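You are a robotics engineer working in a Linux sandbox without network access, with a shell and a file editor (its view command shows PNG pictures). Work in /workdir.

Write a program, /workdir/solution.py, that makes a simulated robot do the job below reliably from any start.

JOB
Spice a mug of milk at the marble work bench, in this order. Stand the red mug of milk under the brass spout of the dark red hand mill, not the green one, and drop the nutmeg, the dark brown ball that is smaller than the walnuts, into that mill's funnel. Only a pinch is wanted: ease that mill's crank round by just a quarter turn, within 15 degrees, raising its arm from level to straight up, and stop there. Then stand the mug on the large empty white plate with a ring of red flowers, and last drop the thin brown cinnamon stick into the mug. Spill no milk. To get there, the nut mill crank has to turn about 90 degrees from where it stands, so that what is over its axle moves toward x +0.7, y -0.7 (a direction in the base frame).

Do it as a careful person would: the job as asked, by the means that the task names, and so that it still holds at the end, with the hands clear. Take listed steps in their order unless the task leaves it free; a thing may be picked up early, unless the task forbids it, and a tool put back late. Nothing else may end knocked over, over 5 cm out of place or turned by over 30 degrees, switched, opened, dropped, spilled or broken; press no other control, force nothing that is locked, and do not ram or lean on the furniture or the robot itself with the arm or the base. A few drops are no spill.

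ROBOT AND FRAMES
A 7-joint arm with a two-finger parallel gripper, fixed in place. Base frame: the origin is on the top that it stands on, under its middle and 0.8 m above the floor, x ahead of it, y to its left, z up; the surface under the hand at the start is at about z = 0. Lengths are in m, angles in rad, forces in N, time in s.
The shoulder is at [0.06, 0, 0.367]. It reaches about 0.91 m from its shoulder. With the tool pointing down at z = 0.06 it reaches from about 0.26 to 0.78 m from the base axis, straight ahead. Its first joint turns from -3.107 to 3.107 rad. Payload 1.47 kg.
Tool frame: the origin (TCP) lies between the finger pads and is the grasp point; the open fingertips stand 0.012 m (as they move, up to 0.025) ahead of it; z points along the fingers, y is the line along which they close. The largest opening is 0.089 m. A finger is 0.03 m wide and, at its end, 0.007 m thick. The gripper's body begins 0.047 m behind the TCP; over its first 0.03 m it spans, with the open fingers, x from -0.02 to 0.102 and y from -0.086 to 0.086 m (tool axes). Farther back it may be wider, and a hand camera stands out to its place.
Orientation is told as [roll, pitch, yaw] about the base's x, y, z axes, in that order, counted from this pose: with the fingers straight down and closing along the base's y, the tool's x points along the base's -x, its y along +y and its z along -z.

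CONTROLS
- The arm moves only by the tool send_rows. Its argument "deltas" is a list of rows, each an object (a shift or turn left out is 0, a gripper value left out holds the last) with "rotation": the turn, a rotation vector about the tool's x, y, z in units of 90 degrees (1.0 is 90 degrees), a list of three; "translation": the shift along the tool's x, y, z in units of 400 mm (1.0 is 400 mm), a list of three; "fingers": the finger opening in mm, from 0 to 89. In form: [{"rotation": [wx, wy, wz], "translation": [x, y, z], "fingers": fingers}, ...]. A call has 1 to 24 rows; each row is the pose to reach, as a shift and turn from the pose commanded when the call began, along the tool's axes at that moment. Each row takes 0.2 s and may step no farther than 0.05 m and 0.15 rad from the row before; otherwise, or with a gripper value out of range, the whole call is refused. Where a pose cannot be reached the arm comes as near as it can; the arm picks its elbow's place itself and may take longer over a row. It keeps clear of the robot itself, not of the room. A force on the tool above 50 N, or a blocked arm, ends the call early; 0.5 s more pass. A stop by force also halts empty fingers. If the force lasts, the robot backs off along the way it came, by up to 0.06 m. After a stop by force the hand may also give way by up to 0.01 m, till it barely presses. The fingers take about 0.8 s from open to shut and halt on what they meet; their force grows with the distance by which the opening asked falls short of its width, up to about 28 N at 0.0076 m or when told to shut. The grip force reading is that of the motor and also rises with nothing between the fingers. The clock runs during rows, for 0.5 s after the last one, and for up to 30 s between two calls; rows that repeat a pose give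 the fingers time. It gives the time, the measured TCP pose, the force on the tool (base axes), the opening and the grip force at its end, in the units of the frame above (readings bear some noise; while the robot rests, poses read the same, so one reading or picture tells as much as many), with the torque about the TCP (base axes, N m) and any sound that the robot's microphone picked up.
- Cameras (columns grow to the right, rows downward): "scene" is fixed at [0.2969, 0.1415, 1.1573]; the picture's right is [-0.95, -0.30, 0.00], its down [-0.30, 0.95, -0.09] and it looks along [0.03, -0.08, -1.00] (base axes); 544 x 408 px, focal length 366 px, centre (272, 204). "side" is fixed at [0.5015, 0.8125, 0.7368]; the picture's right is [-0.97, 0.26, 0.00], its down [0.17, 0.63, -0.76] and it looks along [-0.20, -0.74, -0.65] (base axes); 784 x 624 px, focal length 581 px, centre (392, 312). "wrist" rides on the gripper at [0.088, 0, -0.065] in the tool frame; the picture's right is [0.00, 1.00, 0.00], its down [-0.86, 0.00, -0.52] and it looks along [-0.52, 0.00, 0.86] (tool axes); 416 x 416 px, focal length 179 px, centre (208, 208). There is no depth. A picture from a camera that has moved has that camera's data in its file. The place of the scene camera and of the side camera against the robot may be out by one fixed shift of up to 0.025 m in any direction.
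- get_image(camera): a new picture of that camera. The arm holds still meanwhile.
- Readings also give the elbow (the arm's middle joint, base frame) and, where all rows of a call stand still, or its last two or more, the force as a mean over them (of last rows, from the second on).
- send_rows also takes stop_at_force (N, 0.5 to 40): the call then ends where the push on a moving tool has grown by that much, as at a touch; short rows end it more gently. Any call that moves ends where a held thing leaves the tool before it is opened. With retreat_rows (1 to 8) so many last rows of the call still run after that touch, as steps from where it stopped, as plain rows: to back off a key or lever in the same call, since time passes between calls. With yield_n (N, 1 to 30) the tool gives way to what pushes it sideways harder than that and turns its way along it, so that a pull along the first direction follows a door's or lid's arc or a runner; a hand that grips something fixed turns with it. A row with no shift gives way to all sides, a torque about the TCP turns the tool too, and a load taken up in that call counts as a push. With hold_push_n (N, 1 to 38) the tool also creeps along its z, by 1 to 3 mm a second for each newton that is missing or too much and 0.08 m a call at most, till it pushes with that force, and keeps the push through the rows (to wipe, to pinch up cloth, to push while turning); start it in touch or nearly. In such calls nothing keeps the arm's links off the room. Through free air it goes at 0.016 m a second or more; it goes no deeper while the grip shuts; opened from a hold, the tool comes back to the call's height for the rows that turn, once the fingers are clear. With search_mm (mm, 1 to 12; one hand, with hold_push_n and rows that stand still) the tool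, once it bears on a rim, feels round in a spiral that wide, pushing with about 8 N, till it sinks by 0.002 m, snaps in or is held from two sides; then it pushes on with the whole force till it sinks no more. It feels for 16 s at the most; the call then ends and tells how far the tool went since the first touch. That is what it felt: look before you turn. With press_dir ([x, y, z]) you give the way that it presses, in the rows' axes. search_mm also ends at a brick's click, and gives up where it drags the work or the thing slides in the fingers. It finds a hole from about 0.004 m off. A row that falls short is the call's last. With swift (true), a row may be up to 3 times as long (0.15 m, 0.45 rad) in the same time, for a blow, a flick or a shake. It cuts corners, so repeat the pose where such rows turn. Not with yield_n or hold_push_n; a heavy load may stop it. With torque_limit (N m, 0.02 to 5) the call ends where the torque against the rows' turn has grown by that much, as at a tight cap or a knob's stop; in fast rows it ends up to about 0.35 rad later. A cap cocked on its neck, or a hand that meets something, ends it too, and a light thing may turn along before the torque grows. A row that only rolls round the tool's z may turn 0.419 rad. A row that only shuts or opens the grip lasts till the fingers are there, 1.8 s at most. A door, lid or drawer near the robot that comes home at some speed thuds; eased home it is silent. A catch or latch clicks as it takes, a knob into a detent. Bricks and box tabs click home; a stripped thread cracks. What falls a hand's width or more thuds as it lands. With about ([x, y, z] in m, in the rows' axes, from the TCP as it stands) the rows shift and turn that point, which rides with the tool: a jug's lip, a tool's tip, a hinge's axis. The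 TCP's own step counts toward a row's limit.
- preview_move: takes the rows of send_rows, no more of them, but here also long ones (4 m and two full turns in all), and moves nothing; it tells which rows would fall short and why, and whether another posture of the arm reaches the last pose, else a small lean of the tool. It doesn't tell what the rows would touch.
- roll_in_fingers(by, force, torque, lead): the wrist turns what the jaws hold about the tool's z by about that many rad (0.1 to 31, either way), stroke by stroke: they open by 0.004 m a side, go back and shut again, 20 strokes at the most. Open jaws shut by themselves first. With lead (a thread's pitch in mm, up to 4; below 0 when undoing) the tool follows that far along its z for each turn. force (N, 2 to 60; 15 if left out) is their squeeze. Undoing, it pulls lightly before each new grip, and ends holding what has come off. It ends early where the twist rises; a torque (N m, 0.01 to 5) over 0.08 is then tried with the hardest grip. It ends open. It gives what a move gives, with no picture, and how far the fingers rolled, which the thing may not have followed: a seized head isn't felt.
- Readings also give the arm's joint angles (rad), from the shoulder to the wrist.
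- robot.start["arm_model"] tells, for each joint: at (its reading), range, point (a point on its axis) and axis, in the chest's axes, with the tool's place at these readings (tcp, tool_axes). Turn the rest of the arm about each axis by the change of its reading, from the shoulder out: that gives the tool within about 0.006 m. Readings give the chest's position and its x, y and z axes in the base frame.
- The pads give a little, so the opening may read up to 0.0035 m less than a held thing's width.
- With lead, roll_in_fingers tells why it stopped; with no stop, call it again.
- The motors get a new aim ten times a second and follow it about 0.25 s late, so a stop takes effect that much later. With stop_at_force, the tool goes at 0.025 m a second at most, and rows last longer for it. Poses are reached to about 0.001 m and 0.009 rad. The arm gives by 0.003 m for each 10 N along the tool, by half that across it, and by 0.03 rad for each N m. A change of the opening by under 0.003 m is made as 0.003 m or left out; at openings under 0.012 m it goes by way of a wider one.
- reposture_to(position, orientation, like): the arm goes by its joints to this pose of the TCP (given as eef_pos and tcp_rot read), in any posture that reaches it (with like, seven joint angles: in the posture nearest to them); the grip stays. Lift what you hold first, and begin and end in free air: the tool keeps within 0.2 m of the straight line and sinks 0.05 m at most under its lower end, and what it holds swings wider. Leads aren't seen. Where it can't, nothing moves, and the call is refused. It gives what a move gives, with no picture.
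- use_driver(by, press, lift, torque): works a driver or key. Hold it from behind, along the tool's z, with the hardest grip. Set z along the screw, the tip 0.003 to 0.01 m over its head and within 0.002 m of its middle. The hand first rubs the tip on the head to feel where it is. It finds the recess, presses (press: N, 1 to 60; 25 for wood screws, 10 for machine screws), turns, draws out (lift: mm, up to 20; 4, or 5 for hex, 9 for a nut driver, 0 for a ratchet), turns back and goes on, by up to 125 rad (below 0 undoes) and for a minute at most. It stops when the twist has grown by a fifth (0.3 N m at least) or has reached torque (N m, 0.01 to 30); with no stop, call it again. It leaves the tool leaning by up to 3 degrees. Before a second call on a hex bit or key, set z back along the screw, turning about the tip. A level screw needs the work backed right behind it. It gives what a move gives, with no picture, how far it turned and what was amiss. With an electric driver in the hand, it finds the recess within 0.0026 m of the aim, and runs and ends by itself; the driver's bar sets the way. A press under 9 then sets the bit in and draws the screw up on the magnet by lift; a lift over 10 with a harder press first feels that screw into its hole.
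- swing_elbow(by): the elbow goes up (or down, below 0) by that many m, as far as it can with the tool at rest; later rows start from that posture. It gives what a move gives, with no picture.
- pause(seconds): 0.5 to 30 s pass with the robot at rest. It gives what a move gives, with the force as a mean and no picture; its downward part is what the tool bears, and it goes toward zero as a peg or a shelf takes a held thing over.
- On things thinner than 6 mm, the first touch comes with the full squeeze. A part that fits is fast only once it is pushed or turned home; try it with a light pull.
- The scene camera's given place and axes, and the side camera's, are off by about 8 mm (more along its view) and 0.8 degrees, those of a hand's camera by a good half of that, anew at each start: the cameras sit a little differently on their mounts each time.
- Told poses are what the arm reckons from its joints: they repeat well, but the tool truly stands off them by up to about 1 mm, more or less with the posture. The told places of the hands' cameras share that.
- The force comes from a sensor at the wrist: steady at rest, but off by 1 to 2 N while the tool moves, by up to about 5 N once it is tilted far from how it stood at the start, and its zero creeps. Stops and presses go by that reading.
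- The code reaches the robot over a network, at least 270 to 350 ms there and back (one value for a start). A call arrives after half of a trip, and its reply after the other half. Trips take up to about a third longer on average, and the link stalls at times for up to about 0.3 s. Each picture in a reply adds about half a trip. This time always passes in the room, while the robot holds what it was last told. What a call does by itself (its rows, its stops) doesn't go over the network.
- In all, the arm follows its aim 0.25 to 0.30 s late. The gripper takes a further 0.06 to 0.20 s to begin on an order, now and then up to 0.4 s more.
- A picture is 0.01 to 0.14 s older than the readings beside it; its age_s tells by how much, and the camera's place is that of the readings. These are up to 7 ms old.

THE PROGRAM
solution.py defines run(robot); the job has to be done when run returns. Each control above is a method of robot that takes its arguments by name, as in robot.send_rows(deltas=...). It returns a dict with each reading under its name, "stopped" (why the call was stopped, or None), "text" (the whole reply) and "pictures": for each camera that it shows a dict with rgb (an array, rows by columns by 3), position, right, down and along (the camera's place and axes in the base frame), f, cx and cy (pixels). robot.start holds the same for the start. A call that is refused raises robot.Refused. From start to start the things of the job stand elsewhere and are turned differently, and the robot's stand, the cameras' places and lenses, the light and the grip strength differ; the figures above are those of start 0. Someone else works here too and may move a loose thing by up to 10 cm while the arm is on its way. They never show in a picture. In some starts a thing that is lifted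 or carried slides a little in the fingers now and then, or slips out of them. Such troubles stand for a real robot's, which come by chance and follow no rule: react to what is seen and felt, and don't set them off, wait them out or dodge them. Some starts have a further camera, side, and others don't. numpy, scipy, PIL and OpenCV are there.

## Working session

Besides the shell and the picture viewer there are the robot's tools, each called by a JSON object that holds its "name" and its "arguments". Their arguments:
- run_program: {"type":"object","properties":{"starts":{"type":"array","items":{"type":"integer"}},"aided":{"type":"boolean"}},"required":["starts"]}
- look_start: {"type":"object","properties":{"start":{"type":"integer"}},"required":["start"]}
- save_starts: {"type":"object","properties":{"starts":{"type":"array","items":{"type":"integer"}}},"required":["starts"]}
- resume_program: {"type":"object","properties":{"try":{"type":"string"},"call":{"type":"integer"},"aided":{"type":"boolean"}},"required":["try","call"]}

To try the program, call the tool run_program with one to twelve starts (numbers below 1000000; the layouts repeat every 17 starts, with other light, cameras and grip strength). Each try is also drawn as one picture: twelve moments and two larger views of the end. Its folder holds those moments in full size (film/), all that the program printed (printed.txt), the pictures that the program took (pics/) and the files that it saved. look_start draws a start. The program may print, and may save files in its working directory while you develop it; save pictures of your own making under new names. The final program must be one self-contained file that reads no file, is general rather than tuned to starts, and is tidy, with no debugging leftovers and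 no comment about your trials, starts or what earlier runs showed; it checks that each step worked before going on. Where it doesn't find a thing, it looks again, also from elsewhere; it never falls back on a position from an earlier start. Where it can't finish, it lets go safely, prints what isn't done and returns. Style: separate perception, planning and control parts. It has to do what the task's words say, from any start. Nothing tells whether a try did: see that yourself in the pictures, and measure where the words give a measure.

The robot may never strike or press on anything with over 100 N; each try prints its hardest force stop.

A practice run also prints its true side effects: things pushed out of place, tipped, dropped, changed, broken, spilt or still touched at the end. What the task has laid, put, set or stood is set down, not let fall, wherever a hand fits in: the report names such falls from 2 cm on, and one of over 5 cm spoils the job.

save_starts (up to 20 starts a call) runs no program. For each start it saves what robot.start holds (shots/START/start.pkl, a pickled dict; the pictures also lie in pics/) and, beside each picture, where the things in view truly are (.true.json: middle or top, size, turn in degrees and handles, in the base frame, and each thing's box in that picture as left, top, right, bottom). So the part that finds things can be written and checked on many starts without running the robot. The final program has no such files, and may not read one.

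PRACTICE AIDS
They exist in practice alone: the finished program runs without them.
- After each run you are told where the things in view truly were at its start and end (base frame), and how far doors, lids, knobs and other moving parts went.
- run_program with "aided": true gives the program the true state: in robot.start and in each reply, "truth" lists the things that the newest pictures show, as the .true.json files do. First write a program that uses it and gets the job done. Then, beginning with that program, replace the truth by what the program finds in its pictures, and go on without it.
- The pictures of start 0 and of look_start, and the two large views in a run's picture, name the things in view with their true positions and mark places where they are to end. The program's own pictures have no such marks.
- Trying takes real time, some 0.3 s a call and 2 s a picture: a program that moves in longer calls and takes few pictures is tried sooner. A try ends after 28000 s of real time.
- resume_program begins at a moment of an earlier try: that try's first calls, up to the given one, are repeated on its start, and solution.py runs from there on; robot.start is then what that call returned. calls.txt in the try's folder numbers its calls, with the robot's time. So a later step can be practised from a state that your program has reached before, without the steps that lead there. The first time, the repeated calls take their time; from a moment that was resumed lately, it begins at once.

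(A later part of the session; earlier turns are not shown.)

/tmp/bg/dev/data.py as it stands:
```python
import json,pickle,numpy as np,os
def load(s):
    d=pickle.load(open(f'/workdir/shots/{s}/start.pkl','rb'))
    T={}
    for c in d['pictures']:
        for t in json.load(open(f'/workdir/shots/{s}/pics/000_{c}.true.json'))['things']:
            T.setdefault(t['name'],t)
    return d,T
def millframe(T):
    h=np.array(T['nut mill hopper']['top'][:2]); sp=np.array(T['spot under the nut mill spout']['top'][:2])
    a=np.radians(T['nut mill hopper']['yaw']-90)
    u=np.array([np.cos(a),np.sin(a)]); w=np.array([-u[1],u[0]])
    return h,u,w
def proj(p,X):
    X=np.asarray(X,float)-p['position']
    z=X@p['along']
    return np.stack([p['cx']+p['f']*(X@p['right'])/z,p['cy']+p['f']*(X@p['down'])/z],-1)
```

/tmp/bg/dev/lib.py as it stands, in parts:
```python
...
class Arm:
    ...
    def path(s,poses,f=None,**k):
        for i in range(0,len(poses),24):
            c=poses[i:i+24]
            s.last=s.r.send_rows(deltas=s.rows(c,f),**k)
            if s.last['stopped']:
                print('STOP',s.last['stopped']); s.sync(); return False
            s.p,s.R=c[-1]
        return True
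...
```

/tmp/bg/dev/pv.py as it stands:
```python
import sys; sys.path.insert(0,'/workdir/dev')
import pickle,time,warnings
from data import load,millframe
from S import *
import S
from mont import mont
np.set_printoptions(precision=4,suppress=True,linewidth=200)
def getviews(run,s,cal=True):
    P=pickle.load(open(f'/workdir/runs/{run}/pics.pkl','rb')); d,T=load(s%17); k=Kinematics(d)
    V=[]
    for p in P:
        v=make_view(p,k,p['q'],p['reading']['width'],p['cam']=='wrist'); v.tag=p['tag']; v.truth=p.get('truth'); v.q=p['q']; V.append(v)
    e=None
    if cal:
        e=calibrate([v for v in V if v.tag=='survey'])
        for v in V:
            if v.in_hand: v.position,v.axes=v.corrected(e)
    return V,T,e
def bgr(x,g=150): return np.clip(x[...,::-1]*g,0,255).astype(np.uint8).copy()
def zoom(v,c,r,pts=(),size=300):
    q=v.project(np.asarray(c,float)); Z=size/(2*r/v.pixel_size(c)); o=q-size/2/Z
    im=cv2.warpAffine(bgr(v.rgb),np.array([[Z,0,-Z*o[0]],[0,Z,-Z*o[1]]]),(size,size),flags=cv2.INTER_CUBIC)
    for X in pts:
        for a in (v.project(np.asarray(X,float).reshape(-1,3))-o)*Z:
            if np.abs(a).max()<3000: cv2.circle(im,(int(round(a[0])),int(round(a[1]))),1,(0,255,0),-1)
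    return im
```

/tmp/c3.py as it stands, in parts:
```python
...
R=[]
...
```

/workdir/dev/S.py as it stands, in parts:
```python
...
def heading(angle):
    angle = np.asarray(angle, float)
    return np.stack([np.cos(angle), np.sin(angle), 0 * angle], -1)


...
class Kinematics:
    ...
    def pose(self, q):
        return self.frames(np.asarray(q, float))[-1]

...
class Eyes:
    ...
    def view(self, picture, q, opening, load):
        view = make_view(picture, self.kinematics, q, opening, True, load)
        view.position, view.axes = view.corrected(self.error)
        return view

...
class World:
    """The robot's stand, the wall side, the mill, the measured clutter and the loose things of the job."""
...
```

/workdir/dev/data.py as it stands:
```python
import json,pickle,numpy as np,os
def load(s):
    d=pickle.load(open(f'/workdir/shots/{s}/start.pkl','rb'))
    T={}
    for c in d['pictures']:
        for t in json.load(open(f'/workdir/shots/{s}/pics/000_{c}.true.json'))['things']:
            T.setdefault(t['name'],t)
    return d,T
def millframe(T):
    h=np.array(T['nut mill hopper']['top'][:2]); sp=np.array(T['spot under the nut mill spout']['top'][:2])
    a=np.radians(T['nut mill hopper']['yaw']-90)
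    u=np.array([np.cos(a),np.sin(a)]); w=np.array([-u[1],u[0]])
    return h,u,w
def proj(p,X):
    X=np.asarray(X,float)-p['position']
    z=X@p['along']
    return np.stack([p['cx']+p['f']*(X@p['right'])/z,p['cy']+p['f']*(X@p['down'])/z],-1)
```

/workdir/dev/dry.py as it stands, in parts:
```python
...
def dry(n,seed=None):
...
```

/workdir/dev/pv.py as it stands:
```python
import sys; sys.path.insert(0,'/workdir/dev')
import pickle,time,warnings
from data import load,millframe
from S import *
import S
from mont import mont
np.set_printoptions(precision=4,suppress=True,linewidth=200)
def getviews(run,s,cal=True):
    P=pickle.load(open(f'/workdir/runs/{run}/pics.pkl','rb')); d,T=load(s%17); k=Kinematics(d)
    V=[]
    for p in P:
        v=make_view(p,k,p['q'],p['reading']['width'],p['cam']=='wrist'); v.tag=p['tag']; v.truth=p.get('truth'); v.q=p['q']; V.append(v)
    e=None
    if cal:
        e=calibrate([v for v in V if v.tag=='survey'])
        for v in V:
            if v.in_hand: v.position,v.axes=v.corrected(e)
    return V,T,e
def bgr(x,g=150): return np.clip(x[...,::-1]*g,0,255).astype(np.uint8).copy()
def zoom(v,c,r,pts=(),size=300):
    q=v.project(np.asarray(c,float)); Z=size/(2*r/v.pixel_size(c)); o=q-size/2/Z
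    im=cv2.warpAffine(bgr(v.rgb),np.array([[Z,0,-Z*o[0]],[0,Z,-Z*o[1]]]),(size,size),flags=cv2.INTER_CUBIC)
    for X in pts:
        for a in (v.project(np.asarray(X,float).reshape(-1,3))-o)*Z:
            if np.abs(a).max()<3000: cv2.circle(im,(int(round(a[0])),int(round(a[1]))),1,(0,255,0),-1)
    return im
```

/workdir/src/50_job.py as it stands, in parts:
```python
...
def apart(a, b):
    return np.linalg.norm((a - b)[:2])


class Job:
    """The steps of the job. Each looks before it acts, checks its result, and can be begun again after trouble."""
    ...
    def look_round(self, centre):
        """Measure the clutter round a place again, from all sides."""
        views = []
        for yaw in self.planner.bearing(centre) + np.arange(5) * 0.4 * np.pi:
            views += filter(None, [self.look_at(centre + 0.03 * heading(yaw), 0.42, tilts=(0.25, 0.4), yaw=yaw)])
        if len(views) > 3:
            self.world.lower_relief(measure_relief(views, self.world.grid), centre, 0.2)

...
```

View /workdir/v/m.png

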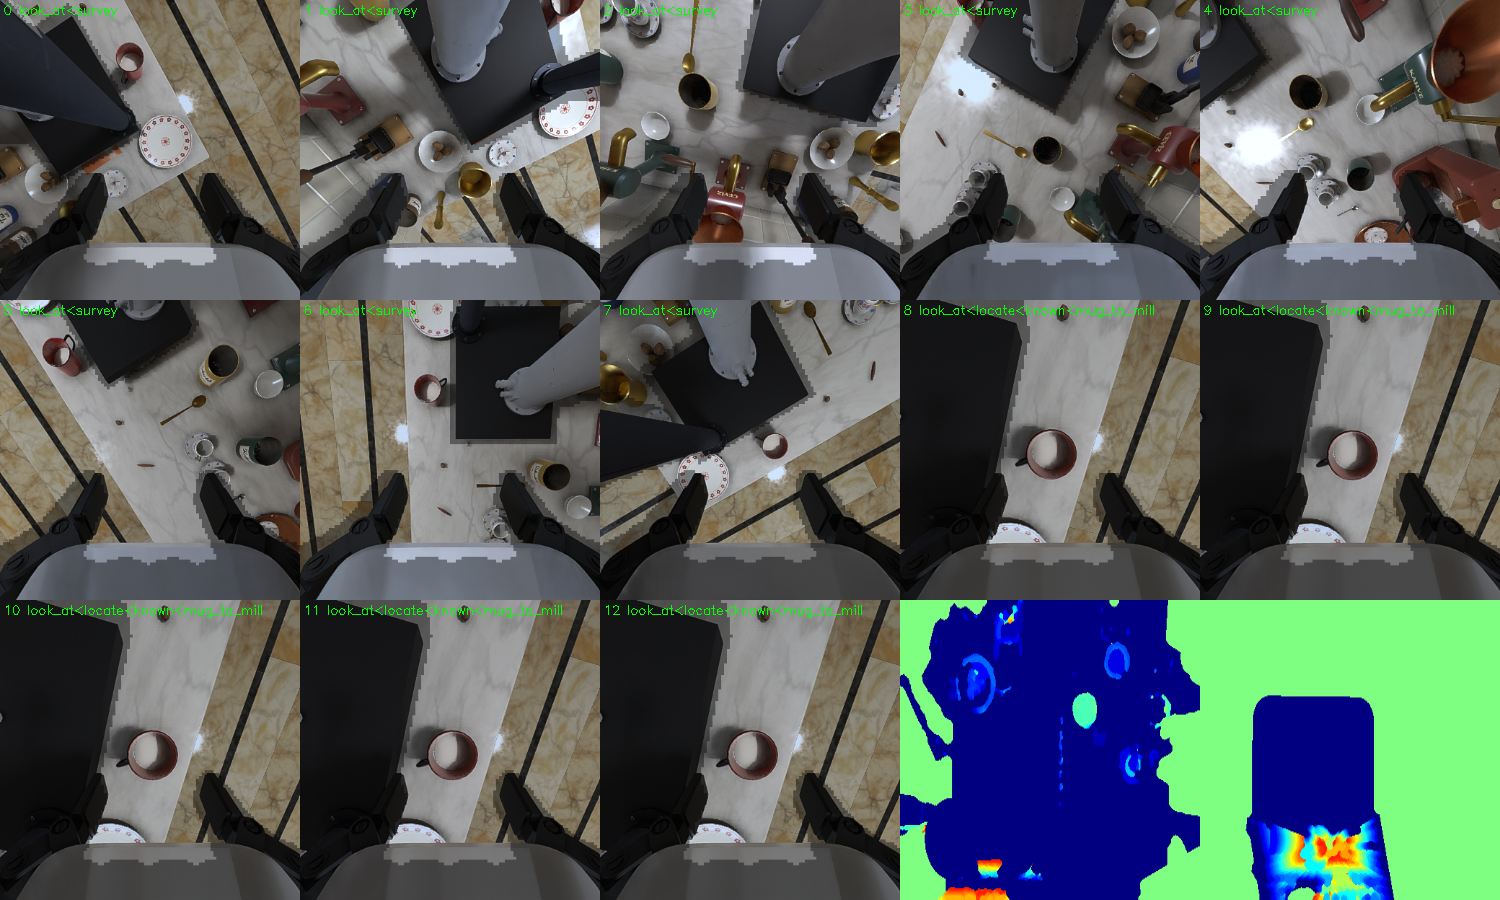

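```bash
cd /workdir; export OMP_NUM_THREADS=1 OPENBLAS_NUM_THREADS=1; python3 - <<'E'
def sub(p,a,b):
    s=open(p).read(); assert s.count(a)==1,(p,a,s.count(a)); open(p,'w').write(s.replace(a,b))
sub('src/50_job.py','centre + 0.03 * heading(yaw), 0.42','centre - 0.02 * heading(yaw), 0.42')
sub('src/50_job.py','        if len(views) > 3:\n','        if len(views) > 3 and np.linalg.eigvalsh(np.cov([view.position[:2] for view in views], rowvar=False))[0] > 0.04 ** 2:\n')
sub('src/50_job.py','"""Measure the clutter round a place again, from all sides."""','"""Measure the clutter round a place again, if it can be seen from sides that lie well apart."""')
E
python3 dev/build.py dev/log.py; cat > /tmp/t.py <<'E'
import sys; sys.path.insert(0,'/workdir/dev')
from dry import *
real=S.plan_mug_grasp; n=[0]
def once(*a):
    n[0]+=1
    return [] if n[0]==1 else real(*a)
S.plan_mug_grasp=once; S.plan_winding=lambda *a:([],None)
class V: pass
lr=Job.look_round
def spy(s,c):
    see=s.see
    def see2(*a):
        v=V(); p,R=s.kinematics.pose(s.arm.q); v.position=p+R@s.eyes.camera[0]; print(v.position.round(2),end=' '); return v
    s.see=see2; lr(s,c); del s.see; print()
Job.look_round=spy
low=World.lower_relief
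World.lower_relief=lambda s,*a:(print('lowered'),low(s,*a))
dry(0)
n[0]=0
try:
    S.plan_pick=None; dry(2)
except TypeError as e: print(e)
E
timeout 120 python3 /tmp/t.py 2>&1 | head -14 | cut -c1-200; rm -rf /tmp/src_012; cp -r src /tmp/src_012
```

```text
== 0 None [0.31 0.06 0.41] [ 0.43 -0.04  0.41] [0.54 0.03 0.41] [0.56 0.22 0.39] [0.37 0.19 0.41] lowered

[ 0.44 -0.03  0.39] [ 0.45 -0.28  0.39] [ 0.59 -0.27  0.41] [ 0.69 -0.17  0.41] [0.57 0.03 0.39] lowered

Trouble: no free way to take the mug.
The job is done.
   wall 9 sim 277 calls 251 ['mug tilt45u', 'nut tilt17u', 'cra tilt50u', 'mug tilt45u', 'cin tilt26u'] {'plan_look': 1.4, 'route': 0.5, 'plan_mug_carry': 4.1, 'plan_mug_grasp': 2.2, 'plan_delivery': 
== 2 None [-0.12 -0.12  0.39] [-0.21  0.14  0.41] [-0.31  0.11  0.41] [-0.38 -0.07  0.39] [-0.21 -0.16  0.39] lowered

[ 0.2  -0.04  0.41] [ 0.22 -0.26  0.39] [ 0.4  -0.19  0.41] [ 0.41 -0.02  0.41] [0.29 0.02 0.41] lowered

Trouble: no free way to take the mug.
[-0.06 -0.06  0.39] [-0.37  0.08  0.39] [-0.35  0.15  0.39] [-0.38 -0.07  0.39] [-0.19 -0.1   0.41] lowered
```

```bash
cd /workdir; ls; wc -l solution.py src/*; ls runs
```

```text
dev
pics
runs
shots
solution.py
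src
start0
v
  2218 solution.py
    15 src/00_head.py
   151 src/10_arm.py
   143 src/20_view.py
    99 src/22_relief.py
   335 src/24_find.py
    38 src/26_eyes.py
   121 src/30_world.py
   231 src/32_planner.py
   289 src/34_moves.py
   135 src/36_winding.py
   100 src/40_control.py
   497 src/50_job.py
  4372 total
002_start0
003_start4
004_start9
005_start0
005_start15
006_start1
006_start12
006_start16
006_start3
006_start5
006_start6
006_start7
006_start8
007_start2
008_start17
008_start18
008_start20
008_start21
008_start26
008_start27
008_start28
008_start30
009_start34
009_start35
009_start37
009_start38
009_start39
009_start41
009_start44
009_start45
009_start46
009_start47
009_start48
009_start49
010_start2
011_start36
011_start40
011_start42
011_start43
011_start50
011_start51
011_start52
011_start53
011_start55
011_start62
```

{"name": "run_program", "arguments": {"starts": [70,87,104,57,54,56,58,61,63,64,65,66]}}

```text
start 70: the program ran to its end; ended at 458 s after 262 calls; force stops 0; side effects: none; picture: runs/012_start70/film.png
truly, at the start (base frame, m): enamel mug middle [-0.207, 0.028, 0.038], turned 34.0 degrees; spot under the nut mill spout top [0.315, -0.1, 0.0], turned -90.0 degrees; nutmeg middle [-0.18, -0.229, 0.009], turned 131.0 degrees; nut mill hopper top [0.42, -0.1, 0.23], turned -90.0 degrees; nut mill crank middle [0.357, -0.212, 0.19], turned to -0.0 degrees (shut 0.0, open 360.0); dessert plate middle [-0.193, 0.293, 0.011], turned -68.0 degrees; cinnamon stick middle [-0.177, -0.412, 0.005], turned 147.0 degrees; coffee mill crank middle [0.42, -0.481, 0.263], turned to 90.0 degrees (shut 0.0, open 360.0); tea glass middle [0.435, 0.002, 0.712], turned -13.0 degrees
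truly, at the end (base frame, m): enamel mug middle [-0.197, 0.286, 0.044], turned -137.0 degrees; spot under the nut mill spout top [0.315, -0.1, 0.0], turned -90.0 degrees; nutmeg middle [25.251, -12.947, -100.799], turned 153.0 degrees; nut mill hopper top [0.42, -0.1, 0.23], turned -90.0 degrees; nut mill crank middle [0.419, -0.212, 0.253], turned to 89.2 degrees (shut 0.0, open 360.0); dessert plate middle [-0.193, 0.293, 0.011], turned -68.0 degrees; cinnamon stick middle [-0.187, 0.297, 0.022], turned 44.0 degrees; rock salt lump middle [0.037, 0.338, 0.012], turned 150.0 degrees; rock salt lump middle [0.05, 0.315, 0.012], turned -90.0 degrees; salt saucer middle [0.05, 0.33, 0.008], turned -91.0 degrees; rock salt lump middle [0.063, 0.337, 0.012], turned 30.0 degrees; bench cloth middle [0.046, 0.169, 0.001], its own corners [[-0.035, 0.247, 0.001], [-0.025, 0.086, 0.001], [-0.02, 0.084, 0.002], [-0.032, 0.244, 0.003]], 56% lying open; brass mortar middle [0.19, 0.35, 0.039], turned -90.0 degrees
truly, parts that move: nut mill crank turns from 0 (shut) to 360 (open) degrees: -0 at the start, -0 to 89.2 on the way, 89.2 at the end; coffee mill crank turns from 0 (shut) to 360 (open) degrees: 90 at the start, 90 to 90 on the way, 90 at the end; nutcracker lever turns from -75 (shut) to 11 (open) degrees: -75 at the start, -75 to -75 on the way, -75 at the end
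The job is done.
sags [4, -2, -2, -2, -2, -2, -2, 0, -2, 0, 0, -2, -2, 0, -2, -2, -2, -2, -2, -2, -2, -2, -2, -2, -2, 0, -2, -2, 0, 0, -2, 0, -2, 0, 0, 0, 0, 0, 0, 0, 0, 0, 0, 0, 0, 0, 0, 0, 0, 0, 2, 2, 2, 2, 2, 2, 2, 2, 2, 2, 2, 2, 2, 2, 2, 2, 2, 2, 2, 2, 2, 2]
wall 1572 calls 262 pics 98

start 87: the program ran to its end; ended at 642 s after 314 calls; force stops 0; side effects: enamel mug is still touched; picture: runs/012_start87/film.png
truly, at the start (base frame, m): enamel mug middle [-0.207, 0.028, 0.038], turned 34.0 degrees; spot under the nut mill spout top [0.315, -0.1, 0.0], turned -90.0 degrees; nutmeg middle [-0.18, -0.229, 0.009], turned 131.0 degrees; nut mill hopper top [0.42, -0.1, 0.23], turned -90.0 degrees; nut mill crank middle [0.357, -0.212, 0.19], turned to -0.0 degrees (shut 0.0, open 360.0); dessert plate middle [-0.193, 0.293, 0.011], turned -68.0 degrees; cinnamon stick middle [-0.177, -0.412, 0.005], turned 147.0 degrees; coffee mill crank middle [0.42, -0.481, 0.263], turned to 90.0 degrees (shut 0.0, open 360.0)
truly, at the end (base frame, m): enamel mug middle [0.23, -0.133, 0.154], turned -20.0 degrees; spot under the nut mill spout top [0.315, -0.1, 0.0], turned -90.0 degrees; nutmeg middle [25.25, -12.957, -100.792], turned -63.0 degrees; nut mill hopper top [0.42, -0.1, 0.23], turned -90.0 degrees; nut mill crank middle [0.419, -0.212, 0.253], turned to 89.3 degrees (shut 0.0, open 360.0); dessert plate middle [-0.193, 0.293, 0.011], turned -68.0 degrees; cinnamon stick middle [-0.177, -0.412, 0.005], turned 147.0 degrees; coffee bean tin middle [0.18, -0.25, 0.043], turned -90.0 degrees; nutcracker lever middle [0.401, 0.07, 0.235], turned to -75.0 degrees (shut -75.0, open 11.0); soup spoon middle [0.04, -0.31, 0.003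], turned 0.0 degrees; grounds cup middle [0.315, -0.38, 0.018], turned -90.0 degrees; garlic clove middle [-0.09, -0.15, 0.011], turned -90.0 degrees; walnut middle [0.24, 0.182, 0.025], turned -59.0 degrees; nut bowl middle [0.24, 0.205, 0.021], turned -90.0 degrees; walnut middle [0.221, 0.216, 0.025], turned -5.0 degrees; walnut middle [0.26, 0.216, 0.025], turned 34.0 degrees
truly, parts that move: nut mill crank turns from 0 (shut) to 360 (open) degrees: -0 at the start, -0 to 89.3 on the way, 89.3 at the end; coffee mill crank turns from 0 (shut) to 360 (open) degrees: 90 at the start, 90 to 90 on the way, 90 at the end; nutcracker lever turns from -75 (shut) to 11 (open) degrees: -75 at the start, -75 to -75 on the way, -75 at the end
Trouble: no free way to take the mug.
Trouble: no free way to take the mug.
Trouble: no free way to take the mug.
Trouble: the mug has slid in the fingers.
TIME CAP
sags [6, 6, 0, 4, 4, 4, -2, 4, 4, 4, 4, -2, 4, 0, -2, 4, 4, 6, 4, 2, 2, 0, 4, 4, 4, 2, 2, 4, -2, 6, 4, 2, 2, 2, 6, 14, 6, 0, 0, 0, 0]
wall 2149 calls 314 pics 98

start 104: the program ran to its end; ended at 597 s after 337 calls; force stops 1, the hardest at 52 N; side effects: none; picture: runs/012_start104/film.png
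truly, at the start (base frame, m): enamel mug middle [-0.207, 0.028, 0.038], turned 34.0 degrees; spot under the nut mill spout top [0.315, -0.1, 0.0], turned -90.0 degrees; nutmeg middle [-0.18, -0.229, 0.009], turned 131.0 degrees; nut mill hopper top [0.42, -0.1, 0.23], turned -90.0 degrees; nut mill crank middle [0.357, -0.212, 0.19], turned to -0.0 degrees (shut 0.0, open 360.0); dessert plate middle [-0.193, 0.293, 0.011], turned -68.0 degrees; cinnamon stick middle [-0.177, -0.412, 0.005], turned 147.0 degrees; tea glass middle [0.432, -0.269, 0.712], turned -69.0 degrees; tea glass middle [0.434, -0.178, 0.712], turned -13.0 degrees; tea glass middle [0.431, -0.087, 0.712], turned -35.0 degrees; tea glass middle [0.435, 0.002, 0.712], turned -13.0 degrees; coffee mill crank middle [0.42, -0.481, 0.263], turned to 90.0 degrees (shut 0.0, open 360.0); tea glass middle [0.513, 0.002, 0.712], turned -62.0 degrees; nutcracker lever middle [0.401, 0.07, 0.235], turned to -75.0 degrees (shut -75.0, open 11.0)
truly, at the end (base frame, m): enamel mug middle [-0.178, 0.297, 0.044], turned 12.0 degrees; spot under the nut mill spout top [0.315, -0.1, 0.0], turned -90.0 degrees; nutmeg middle [25.255, -12.955, -100.795], turned -91.0 degrees; nut mill hopper top [0.42, -0.1, 0.23], turned -90.0 degrees; nut mill crank middle [0.419, -0.212, 0.253], turned to 88.8 degrees (shut 0.0, open 360.0); dessert plate middle [-0.193, 0.293, 0.011], turned -68.0 degrees; cinnamon stick middle [-0.192, 0.295, 0.022], turned 60.0 degrees; rock salt lump middle [0.037, 0.338, 0.012], turned 150.0 degrees; rock salt lump middle [0.05, 0.315, 0.012], turned -90.0 degrees; salt saucer middle [0.05, 0.33, 0.008], turned -91.0 degrees; rock salt lump middle [0.063, 0.337, 0.012], turned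 30.0 degrees; bench cloth middle [0.046, 0.169, 0.001], its own corners [[-0.035, 0.247, 0.001], [-0.025, 0.086, 0.001], [-0.02, 0.084, 0.002], [-0.032, 0.244, 0.003]], 56% lying open; brass mortar middle [0.19, 0.35, 0.039], turned -90.0 degrees
truly, parts that move: nut mill crank turns from 0 (shut) to 360 (open) degrees: -0 at the start, -0 to 88.8 on the way, 88.8 at the end; coffee mill crank turns from 0 (shut) to 360 (open) degrees: 90 at the start, 90 to 90 on the way, 90 at the end; nutcracker lever turns from -75 (shut) to 11 (open) degrees: -75 at the start, -75 to -75 on the way, -75 at the end
Trouble: no free way to take the mug.
Trouble: the arm did not arrive (the force on the tool passed its limit at 52 N (the readings are from after the stop); the commanded pose is now the measured one).
The job is done.
sags [6, 0, 0, 4, 0, 0, 0, 0, 0, 0, 0, 0, 0, 0, 0, 0, 0, 0, 0, 0, 0, 0, 4, 0, 4, 0, 0, 0, 0, 0, 0, 0, 6, 4, 0, 0, 6, 0, 0, 0, 0, 0, 0, 0, 0, 0, -2, 4, 0, -2, -2, 4, 4, 4, 4, 4, 4, 4, 4, 4, 4, 2, 4, 4, 0, 4, 6, 6, 4, 2, 4, 4, 4, 4, 6, 0, 0, 4, 2, 4, 6, 6, 8, 6]
wall 2398 calls 337 pics 124

start 57: the program ran to its end; ended at 435 s after 217 calls; force stops 0; side effects: none; picture: runs/012_start57/film.png
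truly, at the start (base frame, m): enamel mug middle [0.401, -0.092, 0.038], turned -124.0 degrees; spot under the nut mill spout top [0.576, 0.082, 0.0], turned -45.0 degrees; nutmeg middle [0.421, -0.381, 0.009], turned 119.0 degrees; nut mill hopper top [0.65, 0.156, 0.23], turned -45.0 degrees; nut mill crank middle [0.685, 0.033, 0.19], turned to -0.0 degrees (shut 0.0, open 360.0); dessert plate middle [0.165, -0.175, 0.011], turned 51.0 degrees; cinnamon stick middle [0.31, -0.329, 0.005], turned -117.0 degrees
truly, at the end (base frame, m): enamel mug middle [0.154, -0.209, 0.044], turned -134.0 degrees; spot under the nut mill spout top [0.576, 0.082, 0.0], turned -45.0 degrees; nutmeg middle [27.298, 8.632, -100.798], turned -125.0 degrees; nut mill hopper top [0.65, 0.156, 0.23], turned -45.0 degrees; nut mill crank middle [0.728, 0.075, 0.253], turned to 88.0 degrees (shut 0.0, open 360.0); dessert plate middle [0.165, -0.175, 0.011], turned 51.0 degrees; cinnamon stick middle [0.166, -0.198, 0.022], turned -136.0 degrees; garlic clove middle [0.325, -0.24, 0.011], turned -45.0 degrees; bench cloth middle [0.196, 0.082, 0.001], its own corners [[0.084, 0.079, 0.001], [0.204, -0.027, 0.001], [0.21, -0.025, 0.002], [0.088, 0.079, 0.003]], 56% lying open; soup spoon middle [0.53, -0.261, 0.003], turned 45.0 degrees
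truly, parts that move: nut mill crank turns from 0 (shut) to 360 (open) degrees: -0 at the start, -0.5 to 88 on the way, 88 at the end; nutcracker lever turns from -75 (shut) to 11 (open) degrees: -75 at the start, -75 to -75 on the way, -75 at the end; coffee mill crank turns from 0 (shut) to 360 (open) degrees: 90 at the start, 90 to 90 on the way, 90 at the end
Trouble: the red mill's outline does not fit the pictures.
Trouble: the mug does not stand in the middle of the plate.
The job is done.
sags [0, 0, 0, 0, 0, 0, 0, 0, 0, 0, 2, 2, 2, 2, 0, 0, 2, 0, 2, 2, 2, 2, 0, 0, 2, 2, 2, 2, 2]
wall 1347 calls 217 pics 70

start 54: the program ran to its end; ended at 274 s after 176 calls; force stops 0; side effects: none; picture: runs/012_start54/film.png
truly, at the start (base frame, m): enamel mug middle [0.439, 0.144, 0.038], turned -129.0 degrees; spot under the nut mill spout top [0.576, -0.152, 0.0], turned -135.0 degrees; nutmeg middle [0.541, 0.114, 0.009], turned 7.0 degrees; nut mill hopper top [0.651, -0.226, 0.23], turned -135.0 degrees; nut mill crank middle [0.527, -0.261, 0.19], turned to -0.0 degrees (shut 0.0, open 360.0); dessert plate middle [0.375, 0.339, 0.011], turned 149.0 degrees; cinnamon stick middle [0.196, 0.077, 0.005], turned -110.0 degrees
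truly, at the end (base frame, m): enamel mug middle [0.365, 0.351, 0.044], turned 140.0 degrees; spot under the nut mill spout top [0.576, -0.152, 0.0], turned -135.0 degrees; nutmeg middle [9.136, -26.87, -100.799], turned -100.0 degrees; nut mill hopper top [0.651, -0.226, 0.23], turned -135.0 degrees; nut mill crank middle [0.571, -0.305, 0.253], turned to 89.6 degrees (shut 0.0, open 360.0); dessert plate middle [0.375, 0.339, 0.011], turned 149.0 degrees; cinnamon stick middle [0.375, 0.341, 0.027], turned -60.0 degrees; bench cloth middle [0.577, 0.228, 0.001], its own corners [[0.574, 0.34, 0.001], [0.467, 0.219, 0.001], [0.47, 0.214, 0.002], [0.574, 0.336, 0.003]], 55% lying open; garlic clove middle [0.255, 0.099, 0.011], turned -135.0 degrees; rock salt lump middle [0.682, 0.329, 0.012], turned -135.0 degrees; rock salt lump middle [0.689, 0.354, 0.012], turned 105.0 degrees; salt saucer middle [0.693, 0.34, 0.008], turned -136.0 degrees; rock salt lump middle [0.707, 0.336, 0.012], turned -15.0 degrees; walnut middle [0.733, 0.139, 0.025], turned -50.0 degrees
truly, parts that move: nut mill crank turns from 0 (shut) to 360 (open) degrees: -0 at the start, -0.1 to 89.6 on the way, 89.6 at the end; nutcracker lever turns from -75 (shut) to 11 (open) degrees: -75 at the start, -75 to -75 on the way, -75 at the end; coffee mill crank turns from 0 (shut) to 360 (open) degrees: 90 at the start, 90 to 90 on the way, 90 at the end
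The job is done.
sags [0, 0, 0, 2, 0, 0, 0, 0, 0, 0, 0, 0, 0, 0, 0, 2, 2, 2, 0, 2, 0, 0, 2, 2, 0, 0, 0, 0, 0, 0, 0, 0, 2, 2, 2, 2, 2, 2, 2, 2, 2]
wall 1120 calls 176 pics 66

start 56: the program ran to its end; ended at 283 s after 163 calls; force stops 0; side effects: none; picture: runs/012_start56/film.png
truly, at the start (base frame, m): enamel mug middle [0.317, -0.027, 0.038], turned 82.0 degrees; spot under the nut mill spout top [0.576, -0.152, 0.0], turned -135.0 degrees; nutmeg middle [0.356, 0.176, 0.009], turned 112.0 degrees; nut mill hopper top [0.651, -0.226, 0.23], turned -135.0 degrees; nut mill crank middle [0.527, -0.261, 0.19], turned to -0.0 degrees (shut 0.0, open 360.0); dessert plate middle [0.473, 0.489, 0.011], turned -58.0 degrees; cinnamon stick middle [0.201, 0.224, 0.005], turned 166.0 degrees
truly, at the end (base frame, m): enamel mug middle [0.454, 0.486, 0.044], turned -163.0 degrees; spot under the nut mill spout top [0.576, -0.152, 0.0], turned -135.0 degrees; nutmeg middle [9.136, -26.87, -100.799], turned -99.0 degrees; nut mill hopper top [0.651, -0.226, 0.23], turned -135.0 degrees; nut mill crank middle [0.572, -0.305, 0.253], turned to 90.2 degrees (shut 0.0, open 360.0); dessert plate middle [0.473, 0.489, 0.011], turned -58.0 degrees; cinnamon stick middle [0.468, 0.491, 0.021], turned -161.0 degrees; rock salt lump middle [0.689, 0.354, 0.012], turned 105.0 degrees; rock salt lump middle [0.682, 0.329, 0.012], turned -135.0 degrees; salt saucer middle [0.693, 0.34, 0.008], turned -136.0 degrees; rock salt lump middle [0.707, 0.336, 0.012], turned -15.0 degrees; bench cloth middle [0.577, 0.228, 0.001], its own corners [[0.574, 0.341, 0.001], [0.467, 0.22, 0.001], [0.47, 0.214, 0.002], [0.574, 0.337, 0.003]], 56% lying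 open
truly, parts that move: nut mill crank turns from 0 (shut) to 360 (open) degrees: -0 at the start, -0 to 90.2 on the way, 90.2 at the end; nutcracker lever turns from -75 (shut) to 11 (open) degrees: -75 at the start, -75 to -75 on the way, -75 at the end; coffee mill crank turns from 0 (shut) to 360 (open) degrees: 90 at the start, 90 to 90 on the way, 90 at the end; coffee machine start button slides from 0 (shut) to 2 (open) mm: -0 at the start, -0 to -0 on the way, -0 at the end
The job is done.
sags [0, 2, 0, 0, 0, 0, 0, 0, 0, 0, 0, 0, 0, 0, 0, 0, 0, 0, 2, 0, 0, 0, 0, 0, 0, 0, 0, 0, 0, 0, 0, 0, 0, 0, 0]
wall 891 calls 163 pics 60

start 58: the program ran to its end; ended at 255 s after 150 calls; force stops 0; side effects: none; picture: runs/012_start58/film.png
truly, at the start (base frame, m): enamel mug middle [0.432, 0.078, 0.038], turned 140.0 degrees; spot under the nut mill spout top [0.576, -0.152, 0.0], turned -135.0 degrees; nutmeg middle [0.261, -0.043, 0.009], turned -73.0 degrees; nut mill hopper top [0.651, -0.226, 0.23], turned -135.0 degrees; nut mill crank middle [0.527, -0.261, 0.19], turned to -0.0 degrees (shut 0.0, open 360.0); dessert plate middle [0.308, 0.252, 0.011], turned -142.0 degrees; cinnamon stick middle [0.29, 0.03, 0.005], turned -111.0 degrees
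truly, at the end (base frame, m): enamel mug middle [0.304, 0.269, 0.044], turned 121.0 degrees; spot under the nut mill spout top [0.576, -0.152, 0.0], turned -135.0 degrees; nutmeg middle [9.132, -26.871, -100.793], turned -6.0 degrees; nut mill hopper top [0.651, -0.226, 0.23], turned -135.0 degrees; nut mill crank middle [0.571, -0.305, 0.253], turned to 89.7 degrees (shut 0.0, open 360.0); dessert plate middle [0.308, 0.252, 0.011], turned -142.0 degrees; cinnamon stick middle [0.311, 0.257, 0.025], turned -28.0 degrees; garlic clove middle [0.255, 0.099, 0.011], turned -135.0 degrees; bench cloth middle [0.577, 0.228, 0.001], its own corners [[0.574, 0.341, 0.001], [0.467, 0.22, 0.001], [0.47, 0.214, 0.002], [0.574, 0.337, 0.003]], 56% lying open; rock salt lump middle [0.682, 0.329, 0.012], turned -135.0 degrees; rock salt lump middle [0.689, 0.354, 0.012], turned 105.0 degrees; salt saucer middle [0.693, 0.34, 0.008], turned -136.0 degrees; soup spoon middle [0.233, -0.106, 0.003], turned -45.0 degrees; rock salt lump middle [0.707, 0.336, 0.012], turned -15.0 degrees
truly, parts that move: nut mill crank turns from 0 (shut) to 360 (open) degrees: -0 at the start, -0 to 89.7 on the way, 89.7 at the end; coffee mill crank turns from 0 (shut) to 360 (open) degrees: 90 at the start, 90 to 90 on the way, 90 at the end; nutcracker lever turns from -75 (shut) to 11 (open) degrees: -75 at the start, -75 to -75 on the way, -75 at the end
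The job is done.
sags [0, 0, 0, 0, 0, 0, 0, 0, 0, 2, 2, 0, 0, 0, 0, 0, 0, 0, 0, 0, 0, 0, 0, 0, 0, 0, 0, 0, 0]
wall 828 calls 150 pics 54

start 61: the program did not end by itself; ended at 364 s after 219 calls; force stops 0; side effects: spilled 9 ml, which were soaked up; picture: runs/012_start61/film.png
truly, at the start (base frame, m): enamel mug middle [0.459, 0.028, 0.038], turned -102.0 degrees; spot under the nut mill spout top [0.541, -0.187, 0.0], turned -135.0 degrees; nutmeg middle [0.331, -0.021, 0.009], turned -111.0 degrees; nut mill hopper top [0.615, -0.262, 0.23], turned -135.0 degrees; nut mill crank middle [0.492, -0.296, 0.19], turned to -0.0 degrees (shut 0.0, open 360.0); dessert plate middle [0.401, 0.333, 0.011], turned 139.0 degrees; cinnamon stick middle [0.278, 0.119, 0.005], turned -148.0 degrees; tea glass middle [0.57, -0.327, 0.712], turned -58.0 degrees; tea glass middle [0.632, -0.26, 0.712], turned -80.0 degrees; coffee mill crank middle [0.346, -0.531, 0.263], turned to 90.0 degrees (shut 0.0, open 360.0)
truly, at the end (base frame, m): enamel mug middle [0.427, 0.228, 0.057], turned 170.0 degrees; spot under the nut mill spout top [0.541, -0.187, 0.0], turned -135.0 degrees; nutmeg middle [9.097, -26.909, -100.795], turned -62.0 degrees; nut mill hopper top [0.615, -0.262, 0.23], turned -135.0 degrees; nut mill crank middle [0.535, -0.34, 0.253], turned to 88.8 degrees (shut 0.0, open 360.0); dessert plate middle [0.4, 0.333, 0.011], turned 139.0 degrees; cinnamon stick middle [0.278, 0.119, 0.005], turned -148.0 degrees; bench cloth middle [0.541, 0.193, 0.001], its own corners [[0.539, 0.305, 0.001], [0.432, 0.185, 0.001], [0.434, 0.179, 0.002], [0.539, 0.301, 0.003]], 56% lying open; walnut middle [0.698, 0.103, 0.025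], turned -50.0 degrees; rock salt lump middle [0.647, 0.294, 0.012], turned -135.0 degrees; walnut middle [0.688, 0.066, 0.025], turned -104.0 degrees; nut bowl middle [0.704, 0.081, 0.021], turned -135.0 degrees; salt saucer middle [0.658, 0.304, 0.008], turned -136.0 degrees; rock salt lump middle [0.654, 0.319, 0.012], turned 105.0 degrees; rock salt lump middle [0.672, 0.3, 0.012], turned -15.0 degrees; walnut middle [0.725, 0.076, 0.025], turned -11.0 degrees
truly, parts that move: nut mill crank turns from 0 (shut) to 360 (open) degrees: -0 at the start, -0.3 to 88.8 on the way, 88.8 at the end; coffee mill crank turns from 0 (shut) to 360 (open) degrees: 90 at the start, 90 to 90 on the way, 90 at the end; nutcracker lever turns from -75 (shut) to 11 (open) degrees: -75 at the start, -75 to -75 on the way, -75 at the end
Trouble: the mug has slid in the fingers.
Trouble: the mug is not where it was seen.
Trouble: the mug is not where it was seen.
WATCHDOG

start 63: the program ran to its end; ended at 296 s after 171 calls; force stops 0; side effects: none; picture: runs/012_start63/film.png
truly, at the start (base frame, m): enamel mug middle [0.324, 0.236, 0.038], turned -46.0 degrees; spot under the nut mill spout top [0.541, -0.117, 0.0], turned -135.0 degrees; nutmeg middle [0.27, 0.078, 0.009], turned -138.0 degrees; nut mill hopper top [0.615, -0.191, 0.23], turned -135.0 degrees; nut mill crank middle [0.492, -0.226, 0.19], turned to -0.0 degrees (shut 0.0, open 360.0); dessert plate middle [0.413, 0.465, 0.011], turned 115.0 degrees; cinnamon stick middle [0.362, 0.151, 0.005], turned 38.0 degrees; coffee mill crank middle [0.346, -0.46, 0.263], turned to 90.0 degrees (shut 0.0, open 360.0); nutcracker lever middle [0.722, -0.057, 0.235], turned to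 -75.0 degrees (shut -75.0, open 11.0)
truly, at the end (base frame, m): enamel mug middle [0.424, 0.465, 0.044], turned 4.0 degrees; spot under the nut mill spout top [0.541, -0.117, 0.0], turned -135.0 degrees; nutmeg middle [9.092, -26.838, -100.793], turned 149.0 degrees; nut mill hopper top [0.615, -0.191, 0.23], turned -135.0 degrees; nut mill crank middle [0.534, -0.267, 0.252], turned to 86.9 degrees (shut 0.0, open 360.0); dessert plate middle [0.413, 0.465, 0.011], turned 115.0 degrees; cinnamon stick middle [0.408, 0.465, 0.023], turned 51.0 degrees; bench cloth middle [0.541, 0.264, 0.001], its own corners [[0.539, 0.376, 0.001], [0.432, 0.255, 0.001], [0.434, 0.25, 0.002], [0.539, 0.372, 0.003]], 56% lying open; rock salt lump middle [0.654, 0.389, 0.012], turned 105.0 degrees; rock salt lump middle [0.647, 0.364, 0.012], turned -135.0 degrees; salt saucer middle [0.658, 0.375, 0.008], turned -136.0 degrees; rock salt lump middle [0.672, 0.371, 0.012], turned -15.0 degrees; garlic clove middle [0.219, 0.134, 0.011], turned -135.0 degrees; brass mortar middle [0.771, 0.29, 0.039], turned -135.0 degrees; walnut middle [0.698, 0.174, 0.025], turned -50.0 degrees
truly, parts that move: nut mill crank turns from 0 (shut) to 360 (open) degrees: -0 at the start, -1.2 to 86.9 on the way, 86.9 at the end; coffee mill crank turns from 0 (shut) to 360 (open) degrees: 90 at the start, 90 to 90 on the way, 90 at the end; nutcracker lever turns from -75 (shut) to 11 (open) degrees: -75 at the start, -75 to -75 on the way, -75 at the end
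The job is done.
sags [0, 0, 0, 0, 0, 0, 0, 0, 0, 0, 0, 0, 0, 0, 0, 0, 0, 0, 0, 0, 0, 0, 0, 0, 0, 0, 0, 0, 0, 0, 0, 0, 0, 0, 0, 0, 0, 0]
wall 1039 calls 171 pics 63

start 64: the program ran to its end; ended at 274 s after 157 calls; force stops 0; side effects: none; picture: runs/012_start64/film.png
truly, at the start (base frame, m): enamel mug middle [0.444, 0.028, 0.038], turned -160.0 degrees; spot under the nut mill spout top [0.541, -0.187, 0.0], turned -135.0 degrees; nutmeg middle [0.285, -0.126, 0.009], turned 1.0 degrees; nut mill hopper top [0.615, -0.262, 0.23], turned -135.0 degrees; nut mill crank middle [0.492, -0.296, 0.19], turned to -0.0 degrees (shut 0.0, open 360.0); dessert plate middle [0.49, 0.472, 0.011], turned -123.0 degrees; cinnamon stick middle [0.279, 0.025, 0.005], turned -83.0 degrees; tea glass middle [0.57, -0.327, 0.712], turned -58.0 degrees; tea glass middle [0.504, -0.39, 0.712], turned -114.0 degrees; tea glass middle [0.632, -0.26, 0.712], turned -80.0 degrees; tea glass middle [0.698, -0.2, 0.712], turned -58.0 degrees; tea glass middle [0.76, -0.139, 0.712], turned -87.0 degrees
truly, at the end (base frame, m): enamel mug middle [0.503, 0.464, 0.044], turned -34.0 degrees; spot under the nut mill spout top [0.541, -0.187, 0.0], turned -135.0 degrees; nutmeg middle [9.099, -26.903, -100.795], turned -8.0 degrees; nut mill hopper top [0.615, -0.262, 0.23], turned -135.0 degrees; nut mill crank middle [0.536, -0.34, 0.253], turned to 89.9 degrees (shut 0.0, open 360.0); dessert plate middle [0.49, 0.472, 0.011], turned -123.0 degrees; cinnamon stick middle [0.493, 0.471, 0.021], turned -123.0 degrees; rock salt lump middle [0.654, 0.319, 0.012], turned 105.0 degrees; rock salt lump middle [0.647, 0.294, 0.012], turned -135.0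 degrees; salt saucer middle [0.658, 0.304, 0.008], turned -136.0 degrees; rock salt lump middle [0.672, 0.3, 0.012], turned -15.0 degrees; bench cloth middle [0.541, 0.193, 0.001], its own corners [[0.539, 0.305, 0.001], [0.432, 0.185, 0.001], [0.434, 0.179, 0.002], [0.539, 0.301, 0.003]], 56% lying open; brass mortar middle [0.771, 0.219, 0.039], turned -135.0 degrees
truly, parts that move: nut mill crank turns from 0 (shut) to 360 (open) degrees: -0 at the start, -0 to 89.9 on the way, 89.9 at the end; nutcracker lever turns from -75 (shut) to 11 (open) degrees: -75 at the start, -75 to -75 on the way, -75 at the end; coffee mill crank turns from 0 (shut) to 360 (open) degrees: 90 at the start, 90 to 90 on the way, 90 at the end; coffee machine start button slides from 0 (shut) to 2 (open) mm: -0 at the start, -0 to -0 on the way, -0 at the end
The job is done.
sags [0, 0, 0, 0, 0, 0, 2, 2, 2, 2, 2, 2, 2, 0, 2, 2, 2, 2, 2, 2, 2, 2, 2, 2, 2, 2, 2, 2, 2, 2, 2, 2, 2, 2]
wall 861 calls 157 pics 59

start 65: the program ran to its end; ended at 275 s after 174 calls; force stops 0; side effects: none; picture: runs/012_start65/film.png
truly, at the start (base frame, m): enamel mug middle [0.28, 0.264, 0.038], turned 47.0 degrees; spot under the nut mill spout top [0.541, -0.187, 0.0], turned -135.0 degrees; nutmeg middle [0.397, 0.028, 0.009], turned -76.0 degrees; nut mill hopper top [0.615, -0.262, 0.23], turned -135.0 degrees; nut mill crank middle [0.492, -0.296, 0.19], turned to -0.0 degrees (shut 0.0, open 360.0); dessert plate middle [0.446, 0.47, 0.011], turned -123.0 degrees; cinnamon stick middle [0.291, 0.043, 0.005], turned -80.0 degrees
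truly, at the end (base frame, m): enamel mug middle [0.43, 0.463, 0.044], turned -158.0 degrees; spot under the nut mill spout top [0.541, -0.187, 0.0], turned -135.0 degrees; nutmeg middle [9.093, -26.905, -100.791], turned -38.0 degrees; nut mill hopper top [0.615, -0.262, 0.23], turned -135.0 degrees; nut mill crank middle [0.535, -0.339, 0.253], turned to 88.3 degrees (shut 0.0, open 360.0); dessert plate middle [0.446, 0.47, 0.011], turned -123.0 degrees; cinnamon stick middle [0.445, 0.469, 0.021], turned -67.0 degrees; rock salt lump middle [0.654, 0.319, 0.012], turned 105.0 degrees; rock salt lump middle [0.647, 0.294, 0.012], turned -135.0 degrees; salt saucer middle [0.658, 0.304, 0.008], turned -136.0 degrees; rock salt lump middle [0.672, 0.3, 0.012], turned -15.0 degrees; bench cloth middle [0.541, 0.193, 0.001], its own corners [[0.539, 0.305, 0.001], [0.432, 0.185, 0.001], [0.434, 0.179, 0.002], [0.539, 0.301, 0.003]], 56% lying open; brass mortar middle [0.771, 0.219, 0.039], turned -135.0 degrees
truly, parts that move: nut mill crank turns from 0 (shut) to 360 (open) degrees: -0 at the start, -0.2 to 88.3 on the way, 88.3 at the end; nutcracker lever turns from -75 (shut) to 11 (open) degrees: -75 at the start, -75 to -75 on the way, -75 at the end; coffee mill crank turns from 0 (shut) to 360 (open) degrees: 90 at the start, 90 to 90 on the way, 90 at the end; coffee machine start button slides from 0 (shut) to 2 (open) mm: -0 at the start, -0 to -0 on the way, -0 at the end
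The job is done.
sags [2, 2, 4, 4, 2, 2, 2, 2, 2, 2, 2, 2, 2, 2, 2, 0, 2, 2, 2, 0, 0, 0, 0, 0, 0, 0, 0, 2, 0, 0, 0, 0, 0, 0, 0, 0, 0, 0, 0, 0, 0, 0]
wall 1335 calls 174 pics 67

start 66: the program ran to its end; ended at 272 s after 162 calls; force stops 0; side effects: none; picture: runs/012_start66/film.png
truly, at the start (base frame, m): enamel mug middle [0.349, 0.146, 0.038], turned 35.0 degrees; spot under the nut mill spout top [0.576, -0.152, 0.0], turned -135.0 degrees; nutmeg middle [0.272, 0.042, 0.009], turned -55.0 degrees; nut mill hopper top [0.651, -0.226, 0.23], turned -135.0 degrees; nut mill crank middle [0.527, -0.261, 0.19], turned to -0.0 degrees (shut 0.0, open 360.0); dessert plate middle [0.398, 0.393, 0.011], turned 143.0 degrees; cinnamon stick middle [0.282, 0.215, 0.005], turned -155.0 degrees
truly, at the end (base frame, m): enamel mug middle [0.387, 0.401, 0.044], turned 144.0 degrees; spot under the nut mill spout top [0.576, -0.152, 0.0], turned -135.0 degrees; nutmeg middle [9.131, -26.871, -100.793], turned -16.0 degrees; nut mill hopper top [0.651, -0.226, 0.23], turned -135.0 degrees; nut mill crank middle [0.571, -0.304, 0.253], turned to 89.0 degrees (shut 0.0, open 360.0); dessert plate middle [0.398, 0.393, 0.011], turned 143.0 degrees; cinnamon stick middle [0.393, 0.39, 0.024], turned 136.0 degrees; bench cloth middle [0.577, 0.228, 0.001], its own corners [[0.574, 0.341, 0.001], [0.467, 0.22, 0.001], [0.47, 0.214, 0.002], [0.574, 0.337, 0.003]], 56% lying open; rock salt lump middle [0.689, 0.354, 0.012], turned 105.0 degrees; rock salt lump middle [0.682, 0.329, 0.012], turned -135.0 degrees; salt saucer middle [0.693, 0.34, 0.008], turned -136.0 degrees; rock salt lump middle [0.707, 0.336, 0.012], turned -15.0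 degrees; garlic clove middle [0.255, 0.099, 0.011], turned -135.0 degrees; brass mortar middle [0.806, 0.255, 0.039], turned -135.0 degrees; walnut middle [0.733, 0.139, 0.025], turned -50.0 degrees; walnut middle [0.723, 0.101, 0.025], turned -104.0 degrees
truly, parts that move: nut mill crank turns from 0 (shut) to 360 (open) degrees: -0 at the start, -0 to 89 on the way, 89 at the end; nutcracker lever turns from -75 (shut) to 11 (open) degrees: -75 at the start, -75 to -75 on the way, -75 at the end; coffee mill crank turns from 0 (shut) to 360 (open) degrees: 90 at the start, 90 to 90 on the way, 90 at the end; coffee machine start button slides from 0 (shut) to 2 (open) mm: -0 at the start, -0 to -0 on the way, -0 at the end
The job is done.
sags [2, 2, 2, 2, 2, 2, 2, 2, 2, 2, 2, 2, 2, 2, 0, 0, 0, 0, 0, 0, 0, 0, 0, 0, 0, 0, 0, 0, 0, 0, 0, 0, 0, 0]
wall 942 calls 162 pics 59
```

```bash
cd /workdir; export OMP_NUM_THREADS=1 OPENBLAS_NUM_THREADS=1; cat runs/012_start61/printed.txt | tail -20; timeout 100 python3 dev/lv.py 012_start61 | tail -110 | cut -c1-220
```

```text
Trouble: the mug has slid in the fingers.
Trouble: the mug is not where it was seen.
Trouble: the mug is not where it was seen.
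WATCHDOGTraceback (most recent call last):
  File "/workdir/dev/lv.py", line 38, in <module>
    L=getlog(sys.argv[1]); trace(L,*map(int,sys.argv[2:4]))
  File "/workdir/dev/lv.py", line 10, in getlog
    L=pickle.load(open(glob.glob(f'/workdir/runs/{run}/log.pkl')[0],'rb')); L['k']=Kinematics(L['start']); return L
                       ~~~~~~~~~~~~~~~~~~~~~~~~~~~~~~~~~~~~~~~~~^^^
IndexError: list index out of range
```

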